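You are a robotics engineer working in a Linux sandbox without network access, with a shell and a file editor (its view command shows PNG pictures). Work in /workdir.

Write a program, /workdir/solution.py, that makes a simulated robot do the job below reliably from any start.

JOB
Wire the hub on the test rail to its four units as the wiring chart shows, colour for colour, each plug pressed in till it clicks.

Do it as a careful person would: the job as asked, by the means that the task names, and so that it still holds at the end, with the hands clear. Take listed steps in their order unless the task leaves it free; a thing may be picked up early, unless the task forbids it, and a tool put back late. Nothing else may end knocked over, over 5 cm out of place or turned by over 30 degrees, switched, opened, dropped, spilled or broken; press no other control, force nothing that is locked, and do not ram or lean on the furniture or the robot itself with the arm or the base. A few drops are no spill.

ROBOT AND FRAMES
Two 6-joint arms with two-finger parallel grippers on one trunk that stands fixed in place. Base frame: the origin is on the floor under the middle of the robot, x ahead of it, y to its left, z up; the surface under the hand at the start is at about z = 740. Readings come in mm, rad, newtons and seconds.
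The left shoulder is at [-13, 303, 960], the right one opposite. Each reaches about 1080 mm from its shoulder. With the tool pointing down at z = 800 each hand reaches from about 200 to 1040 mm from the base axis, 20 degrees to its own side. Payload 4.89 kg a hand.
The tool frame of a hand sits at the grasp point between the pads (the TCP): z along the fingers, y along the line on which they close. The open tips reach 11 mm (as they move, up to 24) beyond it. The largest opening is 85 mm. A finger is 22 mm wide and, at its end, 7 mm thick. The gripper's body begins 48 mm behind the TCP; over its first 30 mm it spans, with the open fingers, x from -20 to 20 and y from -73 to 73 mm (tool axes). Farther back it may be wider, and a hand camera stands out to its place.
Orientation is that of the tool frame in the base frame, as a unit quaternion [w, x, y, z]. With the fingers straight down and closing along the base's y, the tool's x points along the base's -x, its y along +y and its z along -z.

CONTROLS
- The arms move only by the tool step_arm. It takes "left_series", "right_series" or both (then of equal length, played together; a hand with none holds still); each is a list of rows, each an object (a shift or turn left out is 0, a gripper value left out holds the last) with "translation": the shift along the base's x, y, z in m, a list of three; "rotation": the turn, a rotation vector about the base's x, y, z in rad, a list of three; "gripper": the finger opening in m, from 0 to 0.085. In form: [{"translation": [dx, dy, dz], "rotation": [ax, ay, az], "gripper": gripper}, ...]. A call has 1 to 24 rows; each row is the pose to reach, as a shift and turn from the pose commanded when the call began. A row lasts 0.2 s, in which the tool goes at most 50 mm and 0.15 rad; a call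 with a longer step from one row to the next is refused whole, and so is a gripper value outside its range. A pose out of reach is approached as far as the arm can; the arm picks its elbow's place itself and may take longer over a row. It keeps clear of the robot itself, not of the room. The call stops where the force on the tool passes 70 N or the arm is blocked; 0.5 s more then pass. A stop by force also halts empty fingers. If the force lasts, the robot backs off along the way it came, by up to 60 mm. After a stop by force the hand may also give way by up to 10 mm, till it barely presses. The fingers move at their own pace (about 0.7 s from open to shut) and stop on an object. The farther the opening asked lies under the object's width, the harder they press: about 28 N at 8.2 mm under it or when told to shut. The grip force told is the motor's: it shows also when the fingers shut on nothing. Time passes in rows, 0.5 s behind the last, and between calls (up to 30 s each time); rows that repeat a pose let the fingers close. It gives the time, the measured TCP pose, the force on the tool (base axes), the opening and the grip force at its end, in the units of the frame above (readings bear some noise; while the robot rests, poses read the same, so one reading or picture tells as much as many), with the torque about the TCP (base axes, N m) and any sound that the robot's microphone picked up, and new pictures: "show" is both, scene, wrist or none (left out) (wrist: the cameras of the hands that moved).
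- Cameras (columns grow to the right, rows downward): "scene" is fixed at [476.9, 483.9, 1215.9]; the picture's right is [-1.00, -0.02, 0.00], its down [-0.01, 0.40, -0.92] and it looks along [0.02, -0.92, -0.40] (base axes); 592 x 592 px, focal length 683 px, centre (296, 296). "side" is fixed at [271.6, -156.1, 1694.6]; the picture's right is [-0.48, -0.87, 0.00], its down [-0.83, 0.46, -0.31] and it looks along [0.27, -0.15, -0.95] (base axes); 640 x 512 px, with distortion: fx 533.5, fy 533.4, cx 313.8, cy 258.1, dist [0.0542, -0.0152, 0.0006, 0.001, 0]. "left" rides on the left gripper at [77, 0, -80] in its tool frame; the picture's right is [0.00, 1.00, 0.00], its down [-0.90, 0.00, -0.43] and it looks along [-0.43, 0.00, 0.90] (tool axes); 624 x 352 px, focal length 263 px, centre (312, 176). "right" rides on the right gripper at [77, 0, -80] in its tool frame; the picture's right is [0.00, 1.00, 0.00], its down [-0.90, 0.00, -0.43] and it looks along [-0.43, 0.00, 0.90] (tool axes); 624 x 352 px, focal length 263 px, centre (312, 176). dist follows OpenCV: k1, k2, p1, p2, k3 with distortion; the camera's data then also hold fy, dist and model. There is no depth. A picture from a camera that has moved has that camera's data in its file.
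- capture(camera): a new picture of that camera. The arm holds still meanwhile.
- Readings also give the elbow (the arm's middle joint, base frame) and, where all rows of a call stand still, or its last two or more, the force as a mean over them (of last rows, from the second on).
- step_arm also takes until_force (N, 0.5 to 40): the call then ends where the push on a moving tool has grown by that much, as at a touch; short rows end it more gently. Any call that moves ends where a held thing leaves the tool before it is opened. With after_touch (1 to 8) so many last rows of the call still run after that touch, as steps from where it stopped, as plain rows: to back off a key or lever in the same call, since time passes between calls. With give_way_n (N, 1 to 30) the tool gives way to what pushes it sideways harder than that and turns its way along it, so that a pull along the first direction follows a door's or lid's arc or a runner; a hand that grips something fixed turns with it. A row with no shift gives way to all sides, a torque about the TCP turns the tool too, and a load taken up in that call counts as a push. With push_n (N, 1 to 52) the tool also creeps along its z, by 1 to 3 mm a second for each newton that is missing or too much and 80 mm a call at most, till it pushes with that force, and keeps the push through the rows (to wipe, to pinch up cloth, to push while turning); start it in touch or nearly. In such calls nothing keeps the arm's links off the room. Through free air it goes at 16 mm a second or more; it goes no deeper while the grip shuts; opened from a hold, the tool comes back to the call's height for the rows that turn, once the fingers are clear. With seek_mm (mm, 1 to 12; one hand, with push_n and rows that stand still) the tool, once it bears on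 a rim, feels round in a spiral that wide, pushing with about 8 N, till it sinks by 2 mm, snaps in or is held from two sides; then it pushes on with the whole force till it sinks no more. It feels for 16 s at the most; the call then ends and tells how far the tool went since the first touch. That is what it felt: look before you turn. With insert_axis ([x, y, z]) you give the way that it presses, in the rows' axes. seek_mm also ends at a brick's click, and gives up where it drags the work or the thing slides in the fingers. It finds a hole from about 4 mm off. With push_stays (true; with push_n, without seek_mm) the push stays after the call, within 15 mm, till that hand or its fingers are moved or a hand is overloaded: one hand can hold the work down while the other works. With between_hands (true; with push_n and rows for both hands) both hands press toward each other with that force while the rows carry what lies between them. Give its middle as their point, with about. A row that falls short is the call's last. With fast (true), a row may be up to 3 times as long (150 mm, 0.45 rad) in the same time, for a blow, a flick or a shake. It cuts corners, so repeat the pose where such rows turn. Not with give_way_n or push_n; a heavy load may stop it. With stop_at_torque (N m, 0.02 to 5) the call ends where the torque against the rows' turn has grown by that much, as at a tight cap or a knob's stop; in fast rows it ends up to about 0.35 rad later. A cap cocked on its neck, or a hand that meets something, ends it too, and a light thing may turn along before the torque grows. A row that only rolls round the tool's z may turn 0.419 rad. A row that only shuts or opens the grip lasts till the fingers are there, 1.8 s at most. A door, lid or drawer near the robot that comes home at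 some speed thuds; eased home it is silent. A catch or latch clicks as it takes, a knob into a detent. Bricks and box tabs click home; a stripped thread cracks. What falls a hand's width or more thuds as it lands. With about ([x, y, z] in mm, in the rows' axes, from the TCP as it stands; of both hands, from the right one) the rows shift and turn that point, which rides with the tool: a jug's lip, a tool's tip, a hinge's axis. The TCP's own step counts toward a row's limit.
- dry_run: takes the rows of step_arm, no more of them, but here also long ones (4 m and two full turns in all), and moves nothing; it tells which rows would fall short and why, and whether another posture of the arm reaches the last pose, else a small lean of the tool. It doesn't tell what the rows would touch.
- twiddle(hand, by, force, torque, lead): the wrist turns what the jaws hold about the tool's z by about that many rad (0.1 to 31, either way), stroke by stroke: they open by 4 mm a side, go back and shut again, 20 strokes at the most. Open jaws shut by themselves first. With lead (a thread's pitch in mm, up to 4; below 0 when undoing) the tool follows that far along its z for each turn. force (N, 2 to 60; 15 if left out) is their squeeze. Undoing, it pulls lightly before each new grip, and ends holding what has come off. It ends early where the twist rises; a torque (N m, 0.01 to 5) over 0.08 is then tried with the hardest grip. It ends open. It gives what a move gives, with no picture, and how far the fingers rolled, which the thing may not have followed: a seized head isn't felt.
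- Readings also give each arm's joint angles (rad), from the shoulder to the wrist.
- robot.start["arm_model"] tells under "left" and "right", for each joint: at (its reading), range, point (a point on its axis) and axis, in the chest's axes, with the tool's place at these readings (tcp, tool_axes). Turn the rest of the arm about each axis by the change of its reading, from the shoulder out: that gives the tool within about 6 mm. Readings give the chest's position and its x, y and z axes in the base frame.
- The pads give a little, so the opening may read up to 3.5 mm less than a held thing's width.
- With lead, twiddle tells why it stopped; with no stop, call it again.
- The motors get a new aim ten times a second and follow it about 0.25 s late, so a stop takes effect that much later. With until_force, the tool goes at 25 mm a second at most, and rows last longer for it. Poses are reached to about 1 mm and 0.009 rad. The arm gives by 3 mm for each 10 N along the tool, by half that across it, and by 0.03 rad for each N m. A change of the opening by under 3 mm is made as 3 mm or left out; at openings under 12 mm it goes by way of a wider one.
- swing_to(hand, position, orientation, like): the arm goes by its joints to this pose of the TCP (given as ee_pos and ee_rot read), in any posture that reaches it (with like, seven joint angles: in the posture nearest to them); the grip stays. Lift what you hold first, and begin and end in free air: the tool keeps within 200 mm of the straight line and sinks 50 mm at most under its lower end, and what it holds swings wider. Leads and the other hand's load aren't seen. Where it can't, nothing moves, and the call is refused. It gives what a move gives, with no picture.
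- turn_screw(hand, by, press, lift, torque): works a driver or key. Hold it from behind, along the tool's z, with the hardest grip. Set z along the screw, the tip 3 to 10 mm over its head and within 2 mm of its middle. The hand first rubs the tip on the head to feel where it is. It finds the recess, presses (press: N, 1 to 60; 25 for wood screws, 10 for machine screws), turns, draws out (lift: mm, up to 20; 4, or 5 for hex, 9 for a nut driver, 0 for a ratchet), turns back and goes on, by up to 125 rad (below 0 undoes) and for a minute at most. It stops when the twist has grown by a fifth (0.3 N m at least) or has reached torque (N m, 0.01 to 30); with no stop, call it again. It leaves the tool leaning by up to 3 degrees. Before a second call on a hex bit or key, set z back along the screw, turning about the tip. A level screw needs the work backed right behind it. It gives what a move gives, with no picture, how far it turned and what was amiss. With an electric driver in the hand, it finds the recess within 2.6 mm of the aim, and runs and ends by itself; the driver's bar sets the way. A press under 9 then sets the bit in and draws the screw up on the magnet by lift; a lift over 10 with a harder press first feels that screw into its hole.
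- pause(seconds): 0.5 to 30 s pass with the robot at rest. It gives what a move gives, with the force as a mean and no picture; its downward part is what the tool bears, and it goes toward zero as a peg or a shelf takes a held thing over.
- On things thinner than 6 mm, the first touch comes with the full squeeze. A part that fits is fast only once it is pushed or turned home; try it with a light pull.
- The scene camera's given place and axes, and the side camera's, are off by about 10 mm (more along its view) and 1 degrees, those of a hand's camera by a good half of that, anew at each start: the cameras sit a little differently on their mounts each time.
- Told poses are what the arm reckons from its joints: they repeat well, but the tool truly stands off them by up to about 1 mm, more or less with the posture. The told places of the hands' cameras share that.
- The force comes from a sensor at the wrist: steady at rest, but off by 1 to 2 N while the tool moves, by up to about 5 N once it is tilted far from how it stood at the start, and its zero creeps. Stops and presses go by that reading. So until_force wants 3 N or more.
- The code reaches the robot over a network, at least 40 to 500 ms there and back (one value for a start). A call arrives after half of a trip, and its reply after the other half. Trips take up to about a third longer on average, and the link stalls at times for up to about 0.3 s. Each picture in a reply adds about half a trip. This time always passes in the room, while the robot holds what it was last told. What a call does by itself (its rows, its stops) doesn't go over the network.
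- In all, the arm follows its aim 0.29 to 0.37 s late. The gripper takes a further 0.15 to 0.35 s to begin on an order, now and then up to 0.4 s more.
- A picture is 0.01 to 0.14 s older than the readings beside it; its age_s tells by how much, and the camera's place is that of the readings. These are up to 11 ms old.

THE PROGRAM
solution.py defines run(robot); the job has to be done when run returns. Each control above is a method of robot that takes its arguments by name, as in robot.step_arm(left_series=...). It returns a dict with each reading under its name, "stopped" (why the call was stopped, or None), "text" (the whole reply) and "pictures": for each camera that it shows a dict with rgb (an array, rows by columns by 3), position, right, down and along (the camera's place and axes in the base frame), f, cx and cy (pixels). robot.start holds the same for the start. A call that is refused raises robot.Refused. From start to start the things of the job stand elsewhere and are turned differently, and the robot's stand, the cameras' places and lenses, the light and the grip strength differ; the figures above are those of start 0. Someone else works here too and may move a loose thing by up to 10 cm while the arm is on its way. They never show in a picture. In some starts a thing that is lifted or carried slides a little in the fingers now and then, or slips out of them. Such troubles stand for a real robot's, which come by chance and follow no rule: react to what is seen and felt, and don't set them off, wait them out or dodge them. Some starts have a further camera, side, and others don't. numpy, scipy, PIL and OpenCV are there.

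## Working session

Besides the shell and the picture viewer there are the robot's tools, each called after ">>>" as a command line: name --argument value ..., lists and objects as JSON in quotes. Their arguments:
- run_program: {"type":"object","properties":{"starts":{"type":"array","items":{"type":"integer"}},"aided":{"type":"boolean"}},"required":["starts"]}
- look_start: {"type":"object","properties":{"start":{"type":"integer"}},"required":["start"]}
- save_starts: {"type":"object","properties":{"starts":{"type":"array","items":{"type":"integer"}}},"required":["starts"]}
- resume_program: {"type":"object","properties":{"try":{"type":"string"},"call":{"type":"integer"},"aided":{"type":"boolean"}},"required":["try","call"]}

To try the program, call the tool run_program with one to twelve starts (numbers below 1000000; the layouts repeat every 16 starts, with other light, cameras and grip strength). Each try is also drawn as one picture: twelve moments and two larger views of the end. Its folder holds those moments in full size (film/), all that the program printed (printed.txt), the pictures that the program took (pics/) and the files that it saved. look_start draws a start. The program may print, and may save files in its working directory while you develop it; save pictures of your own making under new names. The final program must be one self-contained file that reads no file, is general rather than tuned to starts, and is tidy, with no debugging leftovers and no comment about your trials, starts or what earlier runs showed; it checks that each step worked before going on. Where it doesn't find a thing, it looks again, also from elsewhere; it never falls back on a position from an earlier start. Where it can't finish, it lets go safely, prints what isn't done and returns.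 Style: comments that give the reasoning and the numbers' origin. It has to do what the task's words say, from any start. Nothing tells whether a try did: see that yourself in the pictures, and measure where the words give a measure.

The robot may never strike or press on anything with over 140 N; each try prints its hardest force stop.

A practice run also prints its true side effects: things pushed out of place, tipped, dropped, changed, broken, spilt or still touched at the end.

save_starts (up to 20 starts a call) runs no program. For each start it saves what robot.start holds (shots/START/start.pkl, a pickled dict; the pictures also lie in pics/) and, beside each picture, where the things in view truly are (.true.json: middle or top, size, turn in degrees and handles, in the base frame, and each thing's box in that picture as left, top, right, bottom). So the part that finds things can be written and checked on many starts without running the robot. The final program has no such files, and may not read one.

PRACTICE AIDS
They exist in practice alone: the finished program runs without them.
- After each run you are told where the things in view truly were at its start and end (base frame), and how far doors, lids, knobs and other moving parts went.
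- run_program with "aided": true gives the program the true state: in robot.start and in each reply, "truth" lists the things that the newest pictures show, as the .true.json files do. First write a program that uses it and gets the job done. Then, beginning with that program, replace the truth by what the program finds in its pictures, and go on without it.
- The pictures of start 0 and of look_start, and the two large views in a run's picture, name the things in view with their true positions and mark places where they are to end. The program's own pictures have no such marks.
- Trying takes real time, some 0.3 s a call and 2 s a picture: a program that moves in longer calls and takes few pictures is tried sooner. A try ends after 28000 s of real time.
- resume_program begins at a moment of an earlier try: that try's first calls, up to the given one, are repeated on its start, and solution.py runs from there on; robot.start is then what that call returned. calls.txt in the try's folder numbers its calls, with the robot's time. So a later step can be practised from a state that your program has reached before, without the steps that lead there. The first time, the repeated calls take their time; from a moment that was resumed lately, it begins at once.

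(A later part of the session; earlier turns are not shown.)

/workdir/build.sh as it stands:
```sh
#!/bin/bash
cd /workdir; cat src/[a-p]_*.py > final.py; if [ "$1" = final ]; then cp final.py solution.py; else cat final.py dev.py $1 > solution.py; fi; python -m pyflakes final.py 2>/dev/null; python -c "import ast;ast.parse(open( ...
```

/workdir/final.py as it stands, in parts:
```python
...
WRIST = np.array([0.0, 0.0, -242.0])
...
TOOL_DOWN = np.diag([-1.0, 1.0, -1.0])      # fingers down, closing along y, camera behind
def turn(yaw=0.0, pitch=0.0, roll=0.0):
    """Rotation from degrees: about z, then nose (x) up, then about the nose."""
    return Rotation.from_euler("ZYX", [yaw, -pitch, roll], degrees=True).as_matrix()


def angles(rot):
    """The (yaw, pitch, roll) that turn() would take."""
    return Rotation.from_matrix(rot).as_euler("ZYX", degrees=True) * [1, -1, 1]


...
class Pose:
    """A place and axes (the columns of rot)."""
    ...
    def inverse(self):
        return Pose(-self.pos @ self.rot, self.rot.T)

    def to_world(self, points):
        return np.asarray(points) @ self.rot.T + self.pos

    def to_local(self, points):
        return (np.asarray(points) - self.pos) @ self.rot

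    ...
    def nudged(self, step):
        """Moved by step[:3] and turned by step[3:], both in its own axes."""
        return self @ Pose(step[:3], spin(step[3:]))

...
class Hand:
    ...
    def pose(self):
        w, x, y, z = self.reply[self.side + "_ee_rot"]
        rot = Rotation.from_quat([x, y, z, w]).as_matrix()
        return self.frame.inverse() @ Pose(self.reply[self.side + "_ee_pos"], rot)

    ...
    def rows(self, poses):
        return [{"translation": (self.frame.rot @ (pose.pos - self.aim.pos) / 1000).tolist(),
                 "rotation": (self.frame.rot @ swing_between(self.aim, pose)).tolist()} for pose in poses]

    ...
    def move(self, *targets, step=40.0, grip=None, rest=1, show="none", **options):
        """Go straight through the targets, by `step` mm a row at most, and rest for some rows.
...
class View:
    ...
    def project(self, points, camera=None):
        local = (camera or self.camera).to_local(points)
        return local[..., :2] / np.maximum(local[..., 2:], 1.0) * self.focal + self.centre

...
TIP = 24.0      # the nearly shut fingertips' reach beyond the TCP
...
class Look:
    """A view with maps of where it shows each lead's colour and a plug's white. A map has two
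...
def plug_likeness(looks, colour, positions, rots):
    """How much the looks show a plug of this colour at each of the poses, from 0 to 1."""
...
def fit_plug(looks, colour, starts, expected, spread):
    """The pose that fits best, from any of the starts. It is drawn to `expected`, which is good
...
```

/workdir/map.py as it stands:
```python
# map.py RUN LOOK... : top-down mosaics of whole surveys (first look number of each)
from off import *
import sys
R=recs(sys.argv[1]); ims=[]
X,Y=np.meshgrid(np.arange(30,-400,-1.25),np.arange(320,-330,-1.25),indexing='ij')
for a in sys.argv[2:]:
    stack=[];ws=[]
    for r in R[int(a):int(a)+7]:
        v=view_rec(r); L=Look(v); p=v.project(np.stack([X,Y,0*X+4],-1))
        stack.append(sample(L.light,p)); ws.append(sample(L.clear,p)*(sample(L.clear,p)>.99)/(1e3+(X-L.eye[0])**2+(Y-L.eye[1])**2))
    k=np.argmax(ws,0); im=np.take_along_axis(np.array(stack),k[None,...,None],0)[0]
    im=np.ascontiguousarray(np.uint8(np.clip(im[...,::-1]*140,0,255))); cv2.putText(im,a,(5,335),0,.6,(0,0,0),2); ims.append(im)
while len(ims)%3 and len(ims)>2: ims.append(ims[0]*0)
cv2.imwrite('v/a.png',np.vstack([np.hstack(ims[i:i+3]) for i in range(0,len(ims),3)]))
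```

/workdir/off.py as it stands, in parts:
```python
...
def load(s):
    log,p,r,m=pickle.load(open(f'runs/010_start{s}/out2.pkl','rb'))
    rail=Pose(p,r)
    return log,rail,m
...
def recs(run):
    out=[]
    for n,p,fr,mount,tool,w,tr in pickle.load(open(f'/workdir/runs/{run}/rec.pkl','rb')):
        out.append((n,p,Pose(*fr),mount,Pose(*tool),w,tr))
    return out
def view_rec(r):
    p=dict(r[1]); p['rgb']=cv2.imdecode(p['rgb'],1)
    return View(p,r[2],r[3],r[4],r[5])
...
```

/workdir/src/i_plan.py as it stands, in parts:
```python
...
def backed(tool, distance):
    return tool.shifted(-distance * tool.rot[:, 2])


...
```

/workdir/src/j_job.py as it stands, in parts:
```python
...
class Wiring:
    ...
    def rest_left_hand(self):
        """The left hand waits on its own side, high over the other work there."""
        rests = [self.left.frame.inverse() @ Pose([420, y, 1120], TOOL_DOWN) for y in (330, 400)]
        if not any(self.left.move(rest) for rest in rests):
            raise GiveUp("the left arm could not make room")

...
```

View /workdir/v/a.png

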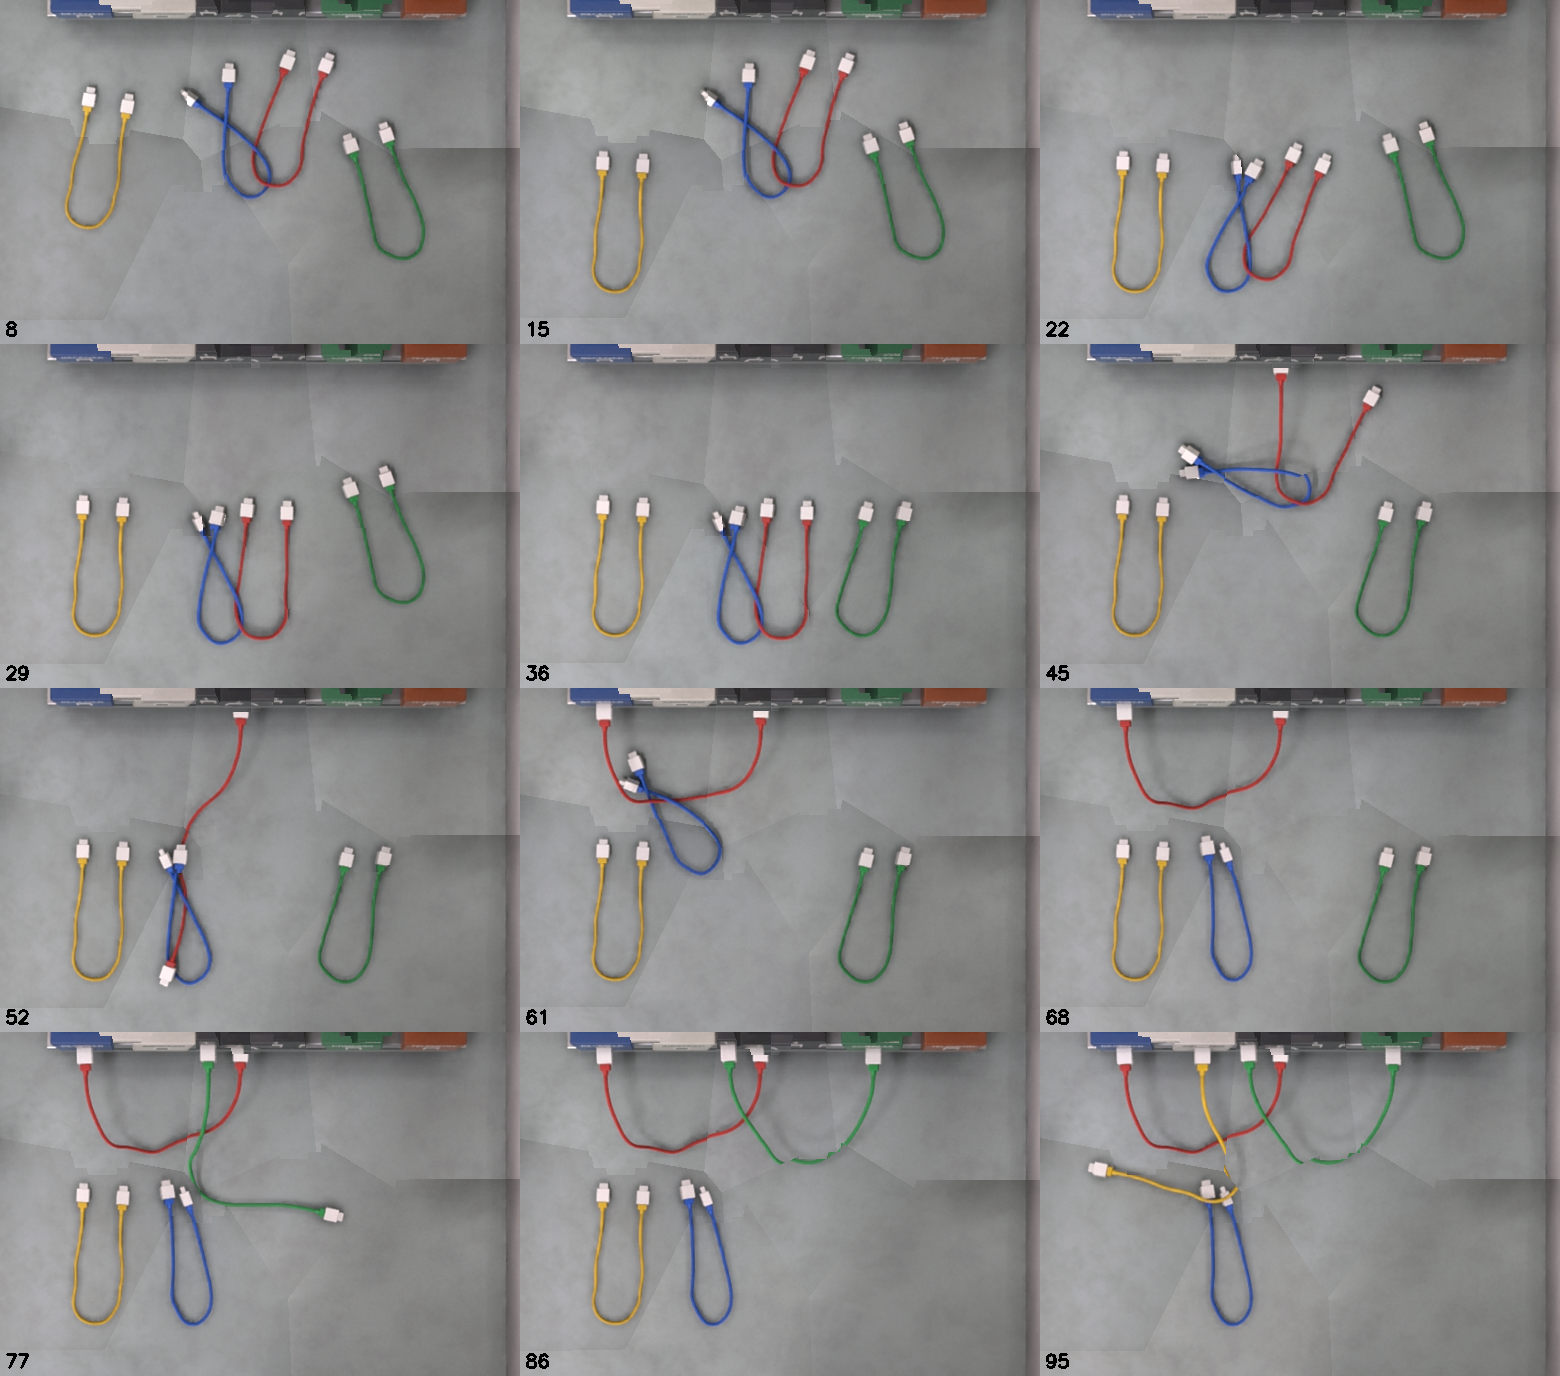

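```bash
cd /workdir; tail -32 runs/039_start150/log.txt | cut -c1-230; echo; grep -n -A16 ">regrip" runs/039_start134/log.txt | cut -c1-230 | head -40
```

```text
  =pick_plug 783 <-8.1,0.4,23.1|-0,-2,-12>
  =carry 785 True
  =line_up 786 [<-7.3,0.5,22.9|0,-2,-12> <-16.3,-200.8,76.3|0,2,-12>]
  =press 795 miss -7.7:4 -7.0:6 -6.8:10 -6.6:13 -6.5:16 yz [0.3, 0.9] [0.1, 1.7] w 15.30
  =line_up 797 [<-7.5,0.6,22.5|-0,-1,-12> <-15.9,-200.8,76.2|0,1,-12>]
  =press 806 miss -8.1:2 -7.1:5 -7.0:9 -6.8:13 -6.7:16 yz [0.1, 1.1] [0.3, 2.2] w 15.30
  =line_up 808 [<-7.1,0.5,22.6|0,3,-12> <-14.8,-200.7,75.9|-1,-1,-12>]
  =press 816 miss -8.0:4 -7.7:7 -7.6:10 -7.5:16 yz [0.4, 0.5] [-0.1, 2.0] w 15.00
  =line_up 818 [<-7.1,0.7,22.6|0,3,-15> <-14.6,-199.9,75.8|-1,-1,-15>]
  =press 826 miss -7.9:3 -7.8:7 -7.7:10 -7.4:15 yz [0.4, 1.1] [-1.3, 3.2] w 15.00
  =line_up 828 [<-7.1,0.6,22.6|0,4,-12> <-14.8,-200.7,75.4|-1,-0,-12>]
  =press 835 miss -8.6:3 -8.3:6 -8.1:13 yz [0.2, 1.2] [0.7, 3.9] w 15.00
    spot None
  =line_up 837 [<-6.9,0.4,22.7|0,5,-12> <-14.6,-200.5,75.5|-1,-1,-12>]
  =press 845 miss -8.6:4 -7.8:7 -7.7:10 -7.5:16 yz [0.4, 1.2] [-0.3, 4.0] w 15.00
  =line_up 847 [None None]
 >put_down 847 <-33.3,-194.5,99.5|-1,-1,-12> <-201.6,-75.3,99.1|7,2,-16>
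    call 851 t 2176.30 <-202.7,-74.7,30.1|6,2,-15> w 15.00 F [-1.5, 0.1, 2.0]  11 : the force on the tool changed by as mu 
SURVEY call 862 looks 279 t 2198.80 cpu 3 seated 6  
   [b [<-178.8,-49.6,7.9|40,-1,81> <-220.4,-170.7,10.0|-82,7,75>]]
 >wire 862  blue <-178.8,-49.6,7.9|40,-1,81> TELEMETRY G(1.8 <-171.6,-43.5,26.2|40,-36,-0> EDGE)
    call 870 t 2218.30 <-172.4,-43.7,25.6|40,-35,-0> w 9.90 F [-2.0, 3.1, 4.2]  
  =pick_plug 870 <-2.7,2.0,19.6|-180,-30,-102>
 >regrip 870  blue TELEMETRY <-2.7,0.0,19.6|0,30,0> <-90.0,-50.0,100.0|0,-0,0>
    call L 874 t 2238.30 <-139.1,-50.4,108.6|-0,45,0> w 2.70 F [-0.5, 0.7, 1.7]  
 >take_over 877  blue TELEMETRY <-90.0,-50.0,160.0|0,-0,25>
    call 888 t 2267.50 <-101.0,-39.7,182.1|11,6,-31> w 0.00 F [-2.0, 0.4, 0.8]  2 : the held thing left the tool; the comma 
  =pick_plug 888 None
    call L 894 t 2285.70 <-239.0,99.6,253.0|-0,35,-0> w 22.80 F [-0.2, -0.2, 0.4] SHORT 
    call L 895 t 2286.80 <-238.9,99.5,252.8|-0,35,0> w 22.80 F [0.2, -0.2, 0.4] SHORT 
 >put_down 895
END real 1433.23 MB 448 grip [35.60]

136: >regrip 572  blue TELEMETRY <-3.1,0.0,19.5|0,32,0> <-90.0,-50.0,100.0|0,-0,0>
137-    call L 577 t 1411.30 <-138.9,-50.3,108.5|-0,45,0> w 2.90 F [-2.7, -1.9, 0.2]  
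138- >take_over 580  blue TELEMETRY <-90.0,-50.0,160.0|0,-0,25>
139-    call 591 t 1439.00 <-99.5,-47.0,183.9|8,4,-6> w 15.10 F [-1.3, -0.9, 0.1]  
140-  =pick_plug 591 <-6.7,0.4,23.4|0,-2,-12>
141- <take_over <-6.7,0.4,23.4|0,-2,-12>
142- <regrip <-6.7,0.4,23.4|0,-2,-12>
143-  =carry 596 True
144-  =line_up 597 [<-6.4,0.9,23.7|0,-3,-12> <-15.4,-201.1,77.3|1,3,-12>]
145-  =press 607 CLICK -7.7:3 -6.7:5 -6.2:9 -5.1:10 -4.3:12 -3.8:15 -0.6:8 yz [-0.1, 0.7] [-0.2, -0.1] w 15.10
146-SURVEY call 618 looks 204 t 1497.30 cpu 2 seated 7  
147-   [b [<-130.2,-68.1,8.7|77,-0,-49>]]
148- >free_plug 618  blue <-130.2,-68.1,8.7|77,-0,-49>
149- >drag 619 G(1.0 <-139.5,-114.9,26.3|80,-15,0>)
150-    call 625 t 1514.50 <-138.9,-114.9,25.9|80,-15,0> w 2.90 F [-0.4, 0.3, -0.1]  
151-SURVEY call 638 looks 211 t 1540.40 cpu 2 seated 7  
152-   [b [<-174.0,-89.1,8.6|92,-1,-47>]]
```

```bash
cd /workdir; cat off.py; cat > t53.py <<'EOF'
from off import *
import sys
R=recs(sys.argv[1]); a,b=int(sys.argv[2]),int(sys.argv[3]); ims=[]
for r in R:
    if a<=r[0]<=b:
        v=view_rec(r); p=v.project(np.array([float(x) for x in sys.argv[4].split(',')])).astype(int)
        im=cv2.copyMakeBorder(np.uint8(v.rgb[...,::-1]),100,100,100,100,0)[p[1]+100-70:p[1]+100+70,p[0]+100-70:p[0]+100+70]
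        im=cv2.resize(im,None,fx=3,fy=3,interpolation=cv2.INTER_CUBIC); cv2.putText(im,str(r[0]),(5,25),0,.8,(0,255,255),2); ims.append(im)
cv2.imwrite('v/a.png',np.hstack(ims))
EOF
python t53.py 039_start150 877 888 -95,-45,160
```

```text
import os; os.environ["OPENBLAS_NUM_THREADS"]="1"; os.environ["OMP_NUM_THREADS"]="1"
import pickle, time, glob
for f in sorted(glob.glob('/workdir/src/[a-p]_*.py')): exec(compile(open(f).read(), f, 'exec'))
def view_of(r, rail, mount):
    w,x,y,z=r['right_ee_rot']
    tool=rail.inverse()@Pose(r['right_ee_pos'],Rotation.from_quat([x,y,z,w]).as_matrix())
    return View(r['pictures']['right'],rail,mount,tool,r['right_grip_width'])
def load(s):
    log,p,r,m=pickle.load(open(f'runs/010_start{s}/out2.pkl','rb'))
    rail=Pose(p,r)
    return log,rail,m
def truth(log,rail):
    T={}
    for l in log:
        for t in l.get('truth',[]):
            if 'lead plug' in t['name']: T[(t['name'].split()[0],tuple(t['centre']))]=(t['name'].split()[0],rail.to_local(t['centre']),t['yaw']+90,t['tilt'],t['foot_top_z'])
    return list(T.values())
def recs(run):
    out=[]
    for n,p,fr,mount,tool,w,tr in pickle.load(open(f'/workdir/runs/{run}/rec.pkl','rb')):
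        out.append((n,p,Pose(*fr),mount,Pose(*tool),w,tr))
    return out
def view_rec(r):
    p=dict(r[1]); p['rgb']=cv2.imdecode(p['rgb'],1)
    return View(p,r[2],r[3],r[4],r[5])
def overlay(v,plug,scale=8,half=42):
    c=v.project(plug.to_world([2,0,0])).astype(int); x0,y0=c-half
    im=cv2.resize(np.uint8(v.rgb[y0:y0+2*half,x0:x0+2*half]),None,fx=scale,fy=scale,interpolation=cv2.INTER_CUBIC)
    for a,b,y,z in PLUG_PARTS[1:]:
        P=((v.project(plug.to_world(box_corners((a,-y,-z),(b,y,z))))-[x0,y0]+0.5)*scale).astype(int)
        for i,j in [(1,3),(3,7),(7,5),(5,1),(0,1),(2,3),(0,2)]: cv2.line(im,tuple(P[i].tolist()),tuple(P[j].tolist()),(255,0,255),1)
    return im[...,::-1]
```

View /workdir/v/a.png

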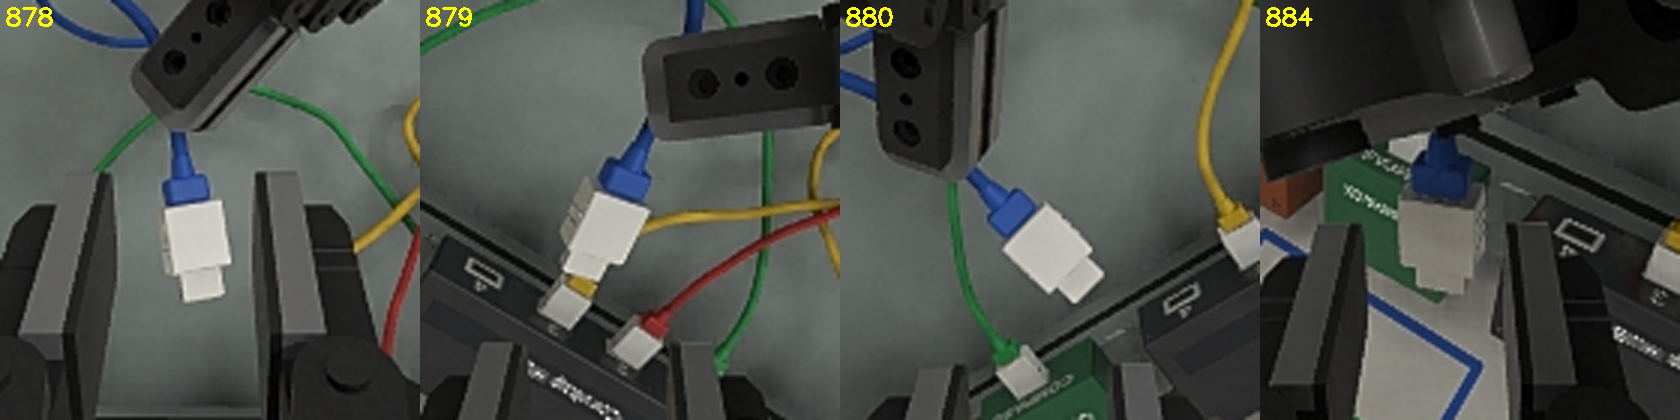

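```bash
cd /workdir; cat > t54.py <<'EOF'
from off import *
import sys
R=recs(sys.argv[1]); a,b=int(sys.argv[2]),int(sys.argv[3])
rs=[r for r in R if a<=r[0]<=b]
looks=[Look(view_rec(r)) for r in rs[:3]]
for r in rs:
    for t in r[6] or []:
        if 'blue' in t['name'] and 'plug' in t['name']: print(r[0],r[2].to_local(t['centre']).round(1),t['yaw']+90,t['tilt'])
expected=Pose([-90,-50,160],turn(roll=25))
pads = Pose([-30, 0, 0], np.eye(3))
poses = [expected @ pads @ Pose(shift, turn(yaw, pitch)) @ pads.inverse() for yaw in range(-40, 41, 8) for pitch in (-10, 0, 10) for shift in itertools.product((-4, 0, 4), repeat=3)]
likeness = plug_likeness(looks, 'blue', np.array([pose.pos for pose in poses]), np.array([pose.rot for pose in poses]))
rough = poses[likeness.argmax()]
print(rough.pos.round(1),angles(rough.rot).round())
for d in (0,-20,-40,20):
    p,m=fit_plug(looks,'blue',[rough.nudged([0,0,0,np.radians(d),0,0])],rough,np.array([5,5,5,.15,.3,.3])); print(d,p.pos.round(1),angles(p.rot).round(),m)
EOF
python t54.py 039_start150 877 888 | tail -20;  python t54.py 039_start134 580 590 | tail -20
```

```text
878 [-90.1 -50.4 160.2] 188.0 95
878 [-210.2 -119.1    5.2] -55.0 90
879 [-90.1 -50.4 160.2] 188.0 95
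879 [-210.2 -118.1    5.2] -57.0 90
880 [-90.1 -50.4 160.2] 188.0 95
880 [-210.2 -118.1    5.2] -57.0 90
884 [-90.1 -50.4 160.2] 188.0 95
884 [-210.2 -118.1    5.2] -55.0 90
[-90.7 -49.4 159. ] [11. -6. 25.]
0 [-90.2 -50.5 162.4] [  9.   4. -15.] 0.007215149038494216
-20 [-90.2 -50.5 162.4] [  9.   4. -15.] 0.0072231543393810336
-40 [-90.2 -50.5 162.4] [  9.   4. -16.] 0.007204954544977839
20 [-90.3 -50.4 162.6] [10.  5. 43.] 0.01023204605085268
581 [-162.9   44.3    9.7] 163.0 69
581 [-89.8 -48.7 160.7] 188.0 92
582 [-162.9   44.3    9.7] 163.0 69
582 [-89.8 -48.7 160.7] 188.0 92
583 [-162.9   44.3    9.7] 163.0 69
583 [-89.8 -48.7 160.7] 188.0 92
587 [-162.9   44.3    9.7] 163.0 69
587 [-89.8 -48.7 160.7] 188.0 92
[-91.6 -48.4 166.5] [10. 16. 25.]
0 [-90.5 -48.6 161.2] [8. 2. 9.] 0.006894640729111998
-20 [-90.5 -48.6 161.2] [8. 2. 9.] 0.00689971189968313
-40 [-90.5 -48.6 161.2] [8. 2. 9.] 0.006898692118788857
20 [-90.5 -48.6 161.2] [8. 2. 9.] 0.006897530383155507
```

```bash
cd /workdir; grep -h "cannot" runs/039_*/log.txt | cut -c1-200 | sort -u -k3 | head -20; cat > x12.py <<'EOF'
def _run(robot):
    job = Wiring(robot); H = job.hand
    job.rest_left_hand()
    H.move(Pose([520, -270, 960], TOOL_DOWN), grip=0)
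    out = {}
    for x, y, yaw, lean in itertools.product((360, 420, 500), (-370, -240, -100, 0), (-175, -150, -120, -90, -45, 0, 45, 90, 120, 150, 175), (-45, -30, 0, 30)):
        rot = turn(yaw, lean) @ TOOL_DOWN
        t = Pose(np.array([x, y, 741]) - rot[:, 2] * TIP, rot)
        up = backed(t, 100)
        out[x, y, yaw, lean] = robot.dry_run(right_series=H.rows([up, t]))['text']
    _pk.dump((out, robot.start['arm_model']), open('dry.pkl', 'wb'))
EOF
./build.sh x12.py
```

```text
  =cannot 445 [<-239.7,114.3,119.1|-155,28,26> <-261.6,51.0,31.6|-155,28,26> <-261.6,51.0,100.0|-155,28,26> <-98.8,25.5,101.2|0,32,0> <-44.5,17.0,101.6|0,32,0> <-44.5,17.0,79.8|0,32,0>]
  =cannot 169 [<-286.4,-9.4,122.6|-170,2,20> <-284.5,-43.2,29.6|-170,2,20> <-284.5,-43.2,98.4|-170,2,20> <-96.9,143.0,99.5|0,2,0> <-34.3,205.0,99.9|0,2,0> <-34.3,205.0,78.1|0,2,0>]
  =cannot 480 [<-292.1,-36.9,123.2|20,15,0> <-267.7,-28.2,26.3|20,15,0> <-314.2,-114.8,26.3|-11,15,-0> <-342.3,-109.1,133.2|-11,15,-0>]
  =cannot 176 [<-310.6,-58.8,120.8|13,30,0> <-257.5,-47.0,26.6|13,30,0> <-123.1,-26.3,26.6|63,30,0> <-150.8,-79.6,130.8|63,30,0>]
  =cannot 177 [<-310.6,-58.8,120.8|13,30,0> <-257.5,-47.0,26.6|13,30,0> <-123.1,3.7,26.6|63,30,0> <-150.8,-49.6,130.8|63,30,0>]
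  =cannot 173 [<-310.6,-58.8,120.8|13,30,0> <-257.5,-47.0,26.6|13,30,0> <-138.1,-26.3,26.6|63,30,0> <-165.8,-79.6,130.8|63,30,0>]
  =cannot 174 [<-310.6,-58.8,120.8|13,30,0> <-257.5,-47.0,26.6|13,30,0> <-138.1,-41.3,26.6|63,30,0> <-165.8,-94.6,130.8|63,30,0>]
  =cannot 175 [<-310.6,-58.8,120.8|13,30,0> <-257.5,-47.0,26.6|13,30,0> <-138.1,18.7,26.6|63,30,0> <-165.8,-34.6,130.8|63,30,0>]
  =cannot 171 [<-310.6,-58.8,120.8|13,30,0> <-257.5,-47.0,26.6|13,30,0> <-153.1,-11.3,26.6|63,30,0> <-180.8,-64.6,130.8|63,30,0>]
  =cannot 172 [<-310.6,-58.8,120.8|13,30,0> <-257.5,-47.0,26.6|13,30,0> <-153.1,3.7,26.6|63,30,0> <-180.8,-49.6,130.8|63,30,0>]
  =cannot 170 [<-310.6,-58.8,120.8|13,30,0> <-257.5,-47.0,26.6|13,30,0> <-183.1,-41.3,26.6|63,30,0> <-210.8,-94.6,130.8|63,30,0>]
  =cannot 405 [<-313.8,158.5,120.8|59,30,0> <-285.6,205.0,26.6|59,30,0> <-332.5,107.6,26.6|70,30,0> <-352.7,50.9,130.8|70,30,0>]
  =cannot 550 [<-326.5,-164.9,112.0|168,-60,0> <-174.7,-198.1,21.9|168,-60,0> <-80.7,-50.0,116.5|0,-35,0>]
  =cannot 317 [<-357.9,76.5,120.8|-31,30,-0> <-311.3,48.4,26.6|-31,30,-0> <-332.1,-104.2,26.6|-59,30,0> <-362.7,-52.4,130.8|-59,30,0>]
```

>>> run_program --starts '[6]' --aided true

```text
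start 6: the program ran to its end; ended at 72 s after 530 calls; force stops 0; side effects: none; picture: runs/040_start6/film.png
truly, at the start (base frame, mm): red signal lead middle [549.0, -304.0, 744.0]; red lead plug middle [640.0, -308.0, 745.0], turned -110.0 degrees; red lead plug middle [636.0, -357.0, 745.0], turned -111.0 degrees; yellow signal lead middle [497.0, -68.0, 743.0]; yellow lead plug middle [594.0, -61.0, 745.0], turned -100.0 degrees; yellow lead plug middle [585.0, -108.0, 745.0], turned -100.0 degrees; green signal lead middle [455.0, -440.0, 743.0]; green lead plug middle [535.0, -387.0, 745.0], turned -71.0 degrees; green lead plug middle [551.0, -432.0, 745.0], turned -71.0 degrees; blue signal lead middle [532.0, -246.0, 746.0]; blue lead plug middle [623.0, -235.0, 746.0], turned -93.0 degrees; blue lead plug middle [595.0, -187.0, 749.0], turned 172.0 degrees; tail servo middle [587.0, 78.0, 762.0], turned 0.0 degrees; tail servo middle [587.0, 130.0, 762.0], turned 0.0 degrees; servo arm middle [487.0, 181.0, 759.0], turned -90.0 degrees; thumb nut middle [487.0, 235.0, 764.0], turned -90.0 degrees
truly, at the end (base frame, mm): red signal lead middle [549.0, -304.0, 744.0]; red lead plug middle [640.0, -308.0, 745.0], turned -110.0 degrees; red lead plug middle [636.0, -357.0, 745.0], turned -111.0 degrees; yellow signal lead middle [497.0, -68.0, 743.0]; yellow lead plug middle [594.0, -61.0, 745.0], turned -100.0 degrees; yellow lead plug middle [585.0, -108.0, 745.0], turned -100.0 degrees; green signal lead middle [455.0, -440.0, 743.0]; green lead plug middle [535.0, -387.0, 745.0], turned -71.0 degrees; green lead plug middle [551.0, -432.0, 745.0], turned -71.0 degrees; blue signal lead middle [532.0, -246.0, 746.0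]; blue lead plug middle [623.0, -235.0, 746.0], turned -93.0 degrees; blue lead plug middle [595.0, -187.0, 749.0], turned 172.0 degrees; wiring chart middle [852.0, -311.0, 873.0], turned -93.0 degrees; servo arm middle [487.0, 289.0, 759.0], turned -90.0 degrees; thumb nut middle [487.0, 235.0, 764.0], turned -90.0 degrees; clamp bar middle [487.0, 385.0, 746.0], turned -90.0 degrees
```

```bash
cd /workdir; cat > t55.py <<'EOF'
import pickle,re,collections
out,m=pickle.load(open('runs/040_start6/dry.pkl','rb'))
C=collections.Counter(re.sub(r'[\d.]+','#',t)[:260] for t in out.values())
keys={k:chr(97+i) for i,(k,_) in enumerate(C.most_common())}
for k,n in C.most_common(): print(keys[k],n,k)
print(m['right']['range'])
yaws=(-175, -150, -120, -90, -45, 0, 45, 90, 120, 150, 175)
for x in (360,420,500):
    for y in (-370,-240,-100,0):
        print(x,y,'  '.join('%d:'%l+''.join(keys[re.sub(r'[\d.]+','#',out[x,y,w,l])[:260]].replace('a','.') for w in yaws) for l in (-45,-30,0,30)))
EOF
python t55.py | tail -40
```

```text
a 419 every row is in reach
b 48 right hand would fall short: row #, # (row #: joint # at its end (# is at the shoulder); short by # mm and # rad; another posture of the arm reaches the last pose)
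c 29 right hand would fall short: row #, # (row #: the arm would meet the robot's body; short by # mm and # rad; another posture of the arm reaches the last pose)
d 6 right hand would fall short: row #, # (row #: the arm would meet the robot's body; short by # mm and # rad; no clear posture reaches the last pose from here; it does with the tool turned by [-#, #, -#] rad about the base axes)
e 5 right hand would fall short: row #, # (row #: the arm would meet the robot's body; short by # mm and # rad; no clear posture reaches the last pose from here; it does with the tool turned by [#, #, #] rad about the base axes)
f 5 right hand would fall short: row # (row #: the arm would meet the robot's body; short by # mm and # rad; another posture of the arm reaches the last pose)
g 5 right hand would fall short: row #, # (row #: the arm would meet the robot's body; short by # mm and # rad; no clear posture reaches the last pose from here; it does with the tool turned by [#, -#, #] rad about the base axes)
h 4 right hand would fall short: row #, # (row #: the arm would meet the robot's body; short by # mm and # rad; no clear posture reaches the last pose from here; it does with the tool turned by [-#, -#, -#] rad about the base axes)
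i 3 right hand would fall short: row #, # (row #: joint # at its end (# is at the shoulder); short by # mm and # rad; no clear posture reaches the last pose from here; it does with the tool turned by [#, #, -#] rad about the base axes)
j 1 right hand would fall short: row #, # (row #: the arm would meet the robot's body; short by # mm and # rad; no clear posture reaches the last pose from here; it does with the tool turned by [-#, #, #] rad about the base axes)
k 1 right hand would fall short: row #, # (row #: the arm would meet the robot's body; short by # mm and # rad; no clear posture reaches the last pose from here; it does with the tool turned by [-#, -#, #] rad about the base axes)
l 1 right hand would fall short: row #, # (row #: joint # at its end (# is at the shoulder); short by # mm and # rad; no clear posture reaches the last pose from here; it does with the tool turned by [#, #, #] rad about the base axes)
m 1 right hand would fall short: row # (row #: joint # at its end (# is at the shoulder); short by # mm and # rad; no clear posture reaches the last pose from here; it does with the tool turned by [#, #, -#] rad about the base axes)
[[-2.96706, 2.96706], [-1.65806, 1.95477], [0.0, 0.0], [0.03491, 2.86234], [-1.15192, 4.76475], [-2.96706, 2.96706], [-3.05433, 3.05433]]
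360 -370 -45:hjf......cd  -30:hef......cd  0:..........b  30:....ddc...b
360 -240 -45:cdc.......k  -30:ccc.......g  0:b..........  30:b....dc....
360 -100 -45:cce........  -30:bb.........  0:bb.........  30:bi....c....
360 0 -45:blf........  -30:bb.........  0:bb.........  30:bb.........
420 -370 -45:ec.......gh  -30:cc.......cc  0:..........b  30:.....ch...b
420 -240 -45:cee.......g  -30:cc........f  0:b..........  30:i....cc....
420 -100 -45:bcc........  -30:b..........  0:b..........  30:bm.........
420 0 -45:bb.........  -30:bb.........  0:bb.........  30:bb.........
500 -370 -45:gc........g  -30:c.........b  0:..........b  30:.....f....b
500 -240 -45:cc.........  -30:b..........  0:b..........  30:i..........
500 -100 -45:b..........  -30:b..........  0:b..........  30:b..........
500 0 -45:bb.........  -30:bb.........  0:bb.........  30:bb.........
```

```bash
cd /workdir; cat > t56.py <<'EOF'
from off import *
out,m=pickle.load(open('runs/040_start6/dry.pkl','rb'))
rows=[]
for (x,y,yaw,lean),t in out.items():
    if 'at its end' in t: continue
    rot = turn(yaw, lean) @ TOOL_DOWN
    T = Pose(np.array([x, y, 741]) - rot[:, 2] * TIP, rot)
    w=backed(T,100).to_world(WRIST)
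    rows.append((w[0],w[1],w[2],'body' in t))
rows=np.array(rows)
im=np.full((700,900,3),255,np.uint8)
for x,y,z,b in rows: cv2.circle(im,(int(250-y),int(750-x)),4,(0,0,255) if b else (0,160,0),-1)
for x in range(100,700,50): cv2.putText(im,str(x),(0,750-x),0,.4,(0,0,0))
for y in range(-600,250,100): cv2.putText(im,str(y),(250-y,690),0,.4,(0,0,0))
cv2.imwrite('v/a.png',im)
EOF
python t56.py | tail
```

```text
(no output)
```

View /workdir/v/a.png

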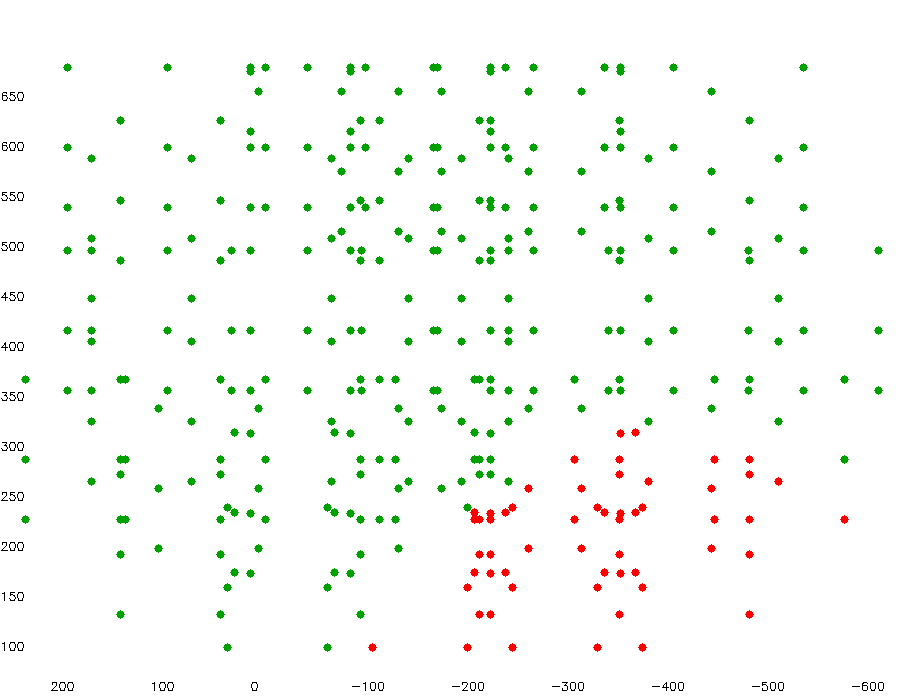

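```bash
cd /workdir; grep -A1 SURVEY runs/039_start198/log.txt | grep -v "^--" | paste - - | awk 'NR>=13{$1=$2=$4=$6=$7=$8=$9="";print}' | cut -c1-150; python map.py 039_start198 $(grep SURVEY runs/039_start198/log.txt | awk 'NR>=14&&NR<=25{print $5}' | tr '\n' ' ') 2>&1 | tail -3
```

```text
  333  114     seated 5 [y [<-159.3,247.7,5.0|69,-0,0>]] [b [<-119.0,138.2,5.0|-8,-0,0> <-123.6,124.9,8.9|-9,-1,-81>]]
  367  123     seated 6 [b [<-95.5,94.5,6.7|55,-8,-1> <-84.0,77.9,8.9|40,-4,-76>]]
  384  130     seated 6 [b [<-95.6,94.5,6.5|55,-9,-1> <-84.1,77.8,8.9|40,-4,-76>]]
  392  137     seated 6 [b [<-95.5,94.5,6.9|55,-8,-1> <-84.0,78.0,9.1|40,-4,-76>]]
  412  144     seated 6 [b [<-168.6,47.8,6.6|15,-6,-1> <-170.4,33.0,8.4|-2,-1,89>]]
  432  151     seated 6 [b [<-171.8,24.2,6.1|21,-6,-3> <-172.5,5.7,7.8|-3,-2,-89>]]
  452  158     seated 6 [b [<-184.6,62.5,6.4|19,-6,-2> <-186.5,41.8,8.5|-9,-1,90>]]
  479  166     seated 6 [b [<-187.0,97.3,5.0|67,-0,0> <-138.8,7.7,8.1|-3,-1,90>]]
  514  175     seated 7 [b [<-91.2,-134.4,10.2|-62,-6,-32>]]
  533  182     seated 7 [b [<-155.1,-135.8,10.0|-90,-4,-67>]]
  552  189     seated 7 [b [<-221.8,-114.2,9.2|-101,0,-71>]]
  583  197     seated 6 LOST [b [<-187.5,180.3,7.0|-14,-12,-1> <-282.3,135.3,8.6|-34,-1,-77>]]
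  611  211     seated 6 [b [<-145.9,166.2,5.0|3,-0,0> <-239.5,104.9,12.2|-33,-26,-84>]]
  630  218     seated 6 [b [<-145.7,165.5,5.0|2,-0,0> <-224.8,106.5,12.3|-29,-26,-90>]]
  649  225     seated 6 [b [<-141.0,178.0,5.0|13,-0,0> <-195.3,93.5,12.0|-16,-28,90>]]
  683  234     seated 7 [b [<-140.9,-100.2,13.9|-68,-35,-51>]]
  702  241     seated 7 [b [<-133.2,-88.1,13.3|-56,-35,-41>]]
  721  248     seated 7 [b [<-138.6,-76.1,13.3|-65,-36,-42>]]
  752  256     seated 6 LOST [b [<-187.3,180.4,7.4|-24,-2,-27> <-290.9,160.7,11.4|-48,-27,-81>]]
  772  269     seated 6 [b [<-187.2,151.7,7.8|-31,-1,-23> <-284.2,154.2,11.4|-49,-26,-81>]]
  792  276     seated 6 [b [<-188.7,106.9,7.7|-41,-1,-20> <-281.5,130.6,11.3|-56,-26,-81>]]
  825  285     seated 7 [b [<-140.2,-95.1,12.6|-58,-35,-29>]]
  844  292     seated 7 [b [<-141.0,-84.3,12.0|-52,-33,-16>]]
  863  299     seated 7 [b [<-136.3,-93.7,12.2|-47,-33,-20>]]
```

View /workdir/v/a.png

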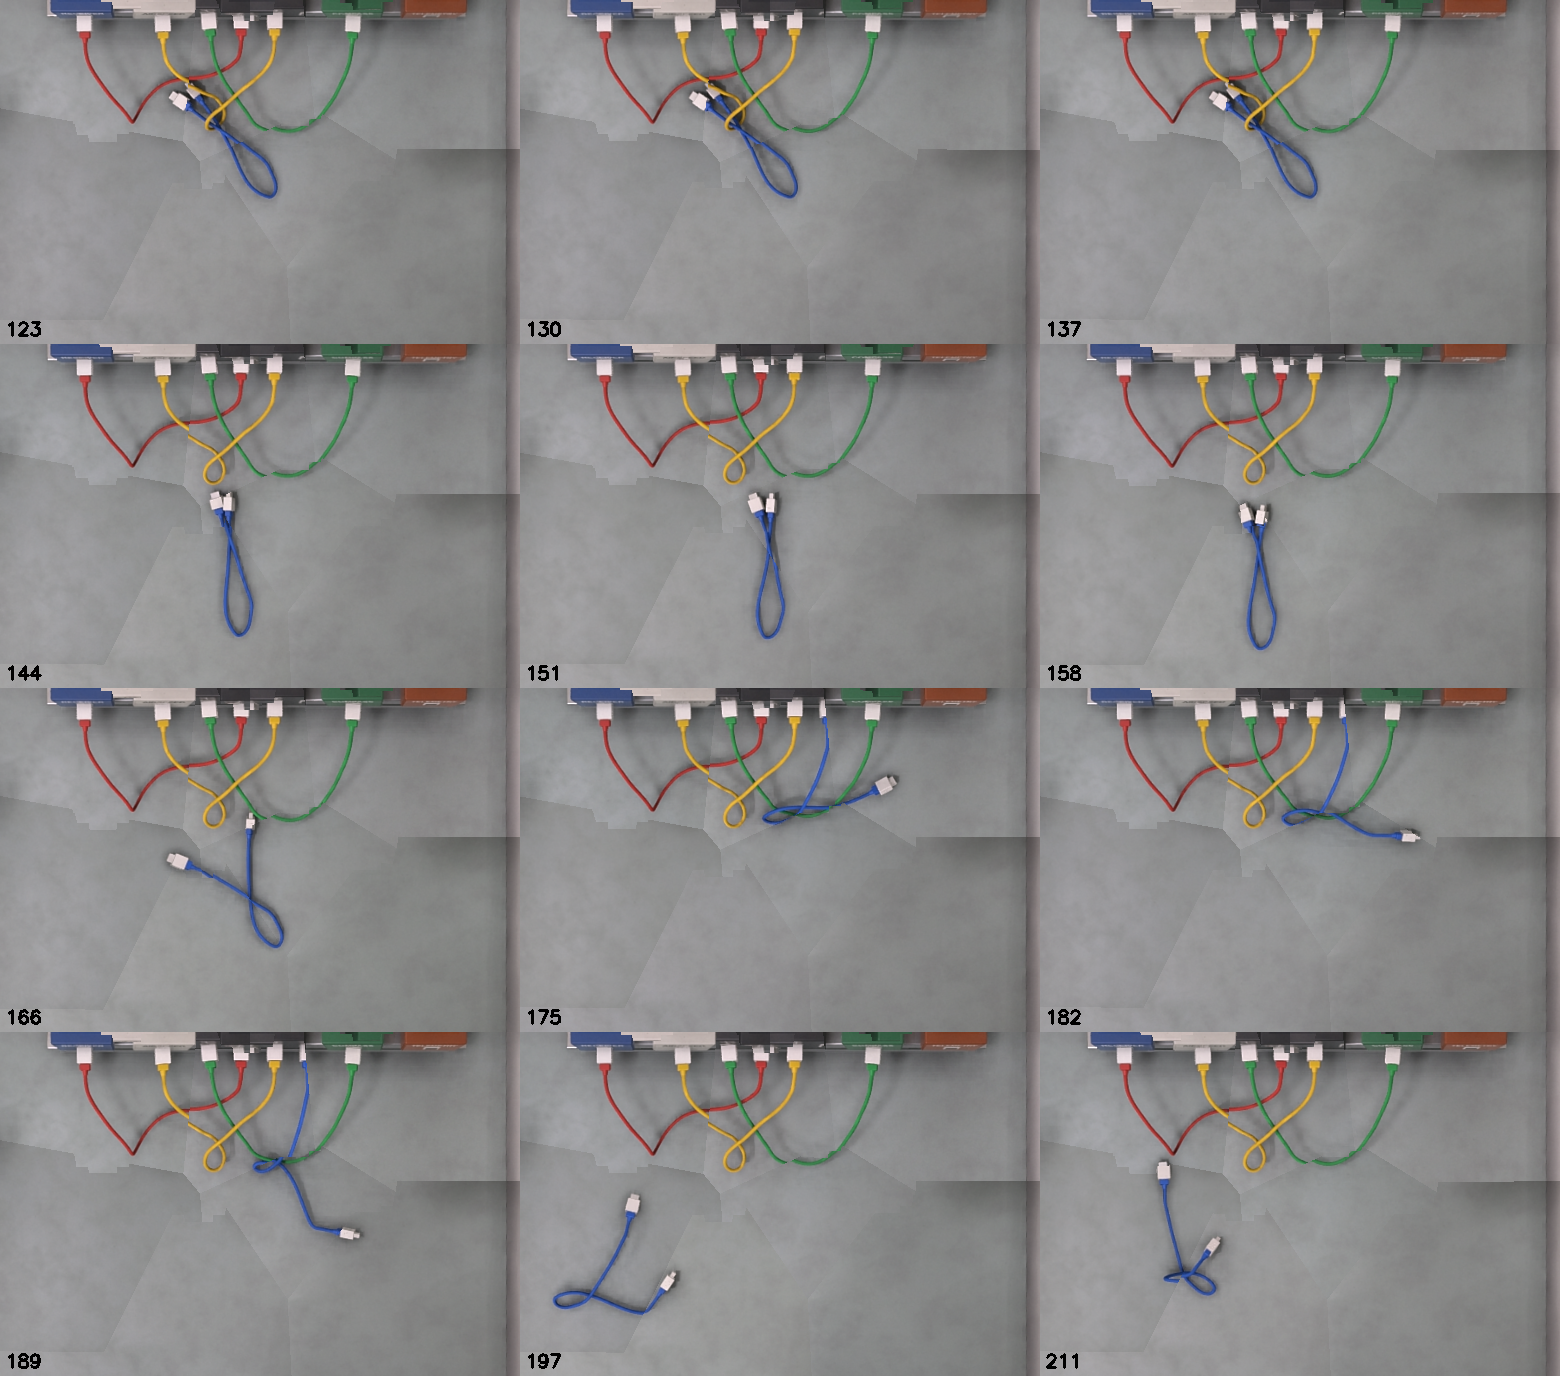

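```bash
cd /workdir; sed -n '152,200p' runs/039_start134/log.txt | cut -c1-175
```

```text
   [b [<-174.0,-89.1,8.6|92,-1,-47>]]
 >wire 638  blue <-174.0,-89.1,8.6|92,-1,-47> HUB 4 G(3.3 <-186.6,-96.5,29.7|93,0,-32>)
    call 646 t 1558.90 <-184.6,-95.4,28.6|92,1,-31> w 15.60 F [-2.1, -0.5, 0.7]  
  =pick_plug 646 <-5.5,-0.4,22.8|0,-1,13>
  =carry 648 True
  =line_up 649 [<-5.4,0.1,25.3|-0,3,13> <-13.8,-56.7,77.7|1,1,13>]
  =press 657 miss -5.8:3 -5.7:7 -5.7:9 -5.4:14 yz [1.1, 1.1] [-1.8, 1.5] w 15.60
  =line_up 659 [<-5.7,-0.1,25.2|0,3,13> <-13.2,-56.0,78.6|1,-1,12>]
  =press 667 miss -4.8:3 -4.5:7 -4.0:12 yz [0.2, 0.5] [-1.5, 2.5] w 15.60
  =line_up 669 [<-5.2,-0.2,25.6|0,2,13> <-13.2,-56.6,78.6|0,0,13>]
  =press 676 miss -5.9:3 -5.8:7 -5.6:13 yz [0.5, 1.2] [-0.5, 2.9] w 15.60
  =line_up 678 [<-5.4,-0.1,25.5|0,2,15> <-13.4,-57.6,78.4|0,0,15>]
  =press 686 miss -5.6:6 -5.5:10 -5.3:15 yz [0.5, 1.2] [-0.8, 1.6] w 15.60
  =line_up 688 [<-5.2,-0.1,25.6|-0,2,13> <-13.2,-56.6,78.7|0,-0,13>]
  =press 696 miss -5.7:2 -5.8:7 -5.7:10 -5.6:15 yz [0.5, 1.5] [-0.9, 2.0] w 15.60
  =line_up 698 [<-5.3,-0.1,25.6|-0,1,13> <-13.5,-56.6,78.6|0,1,13>]
  =press 706 miss -5.5:7 -5.4:11 -5.3:17 yz [0.5, 1.2] [-1.2, 3.4] w 15.60
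  =line_up 710 [<-5.3,0.2,25.4|0,2,6> <-13.4,-54.0,79.0|0,0,6>]
  =press 718 miss -5.7:2 -5.5:6 -5.4:10 -5.3:16 yz [0.0, 1.4] [-1.1, 3.6] w 15.10
 >put_down 719 <-32.5,-56.7,99.9|0,0,6> <-227.4,-99.4,96.5|93,0,-32>
    call 724 t 1708.30 <-235.1,-99.2,42.9|92,0,-31> w 23.10 F [-1.3, -0.8, -0.2] SHORT 
    call 725 t 1709.80 <-235.2,-98.9,44.2|92,0,-31> w 49.90 F [-1.6, -0.6, -0.3] SHORT 
    call 726 t 1710.70 <-235.2,-98.9,44.1|92,0,-31> w 49.90 F [-1.4, -0.4, -0.3] SHORT 
SURVEY call 733 looks 227 t 1727.20 cpu 2 seated 7  
   [b [<-209.3,-93.4,8.5|107,-1,-47>]]
 >wire 733  blue <-209.3,-93.4,8.5|107,-1,-47> HUB 4 G(2.9 <-202.2,-81.4,31.5|123,-32,29> EDGE)
  =pick_plug 737 None
SURVEY call 748 looks 235 t 1761.80 cpu 2 seated 7  
   [b [<-209.3,-93.6,8.5|107,-0,-46>]]
 >free_plug 748  blue <-209.3,-93.6,8.5|107,-0,-46>
 >drag 749 G(0.7 <-195.3,-137.5,26.3|-70,15,0>)
    call 755 t 1778.30 <-195.3,-137.4,25.8|-70,15,0> w 2.30 F [-0.7, 0.4, -0.5]  
SURVEY call 768 looks 242 t 1805.70 cpu 2 seated 7  
   [b [<-185.1,-80.7,8.5|96,-0,-43>]]
 >wire 768  blue <-185.1,-80.7,8.5|96,-0,-43> HUB 4 G(2.4 <-195.6,-89.0,30.4|97,1,-27>)
    call 777 t 1825.30 <-194.9,-88.3,29.0|97,2,-28> w 15.60 F [-1.5, -0.2, -0.1]  
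  =pick_plug 777 <-5.6,-0.4,23.3|0,-2,12>
  =carry 779 True
  =line_up 780 [<-5.2,-0.0,24.2|0,1,12> <-13.6,-56.0,77.4|0,1,12>]
  =press 792 CLICK -5.6:3 -5.1:7 -4.9:10 -3.5:11 -2.6:13 -2.3:15 1.0:13 yz [0.2, -0.3] [0.0, 1.1] w 15.60
SURVEY call 803 looks 251 t 1877.30 cpu 1 seated 8  
  
END real 1202.39 MB 406 grip [40.80]
```

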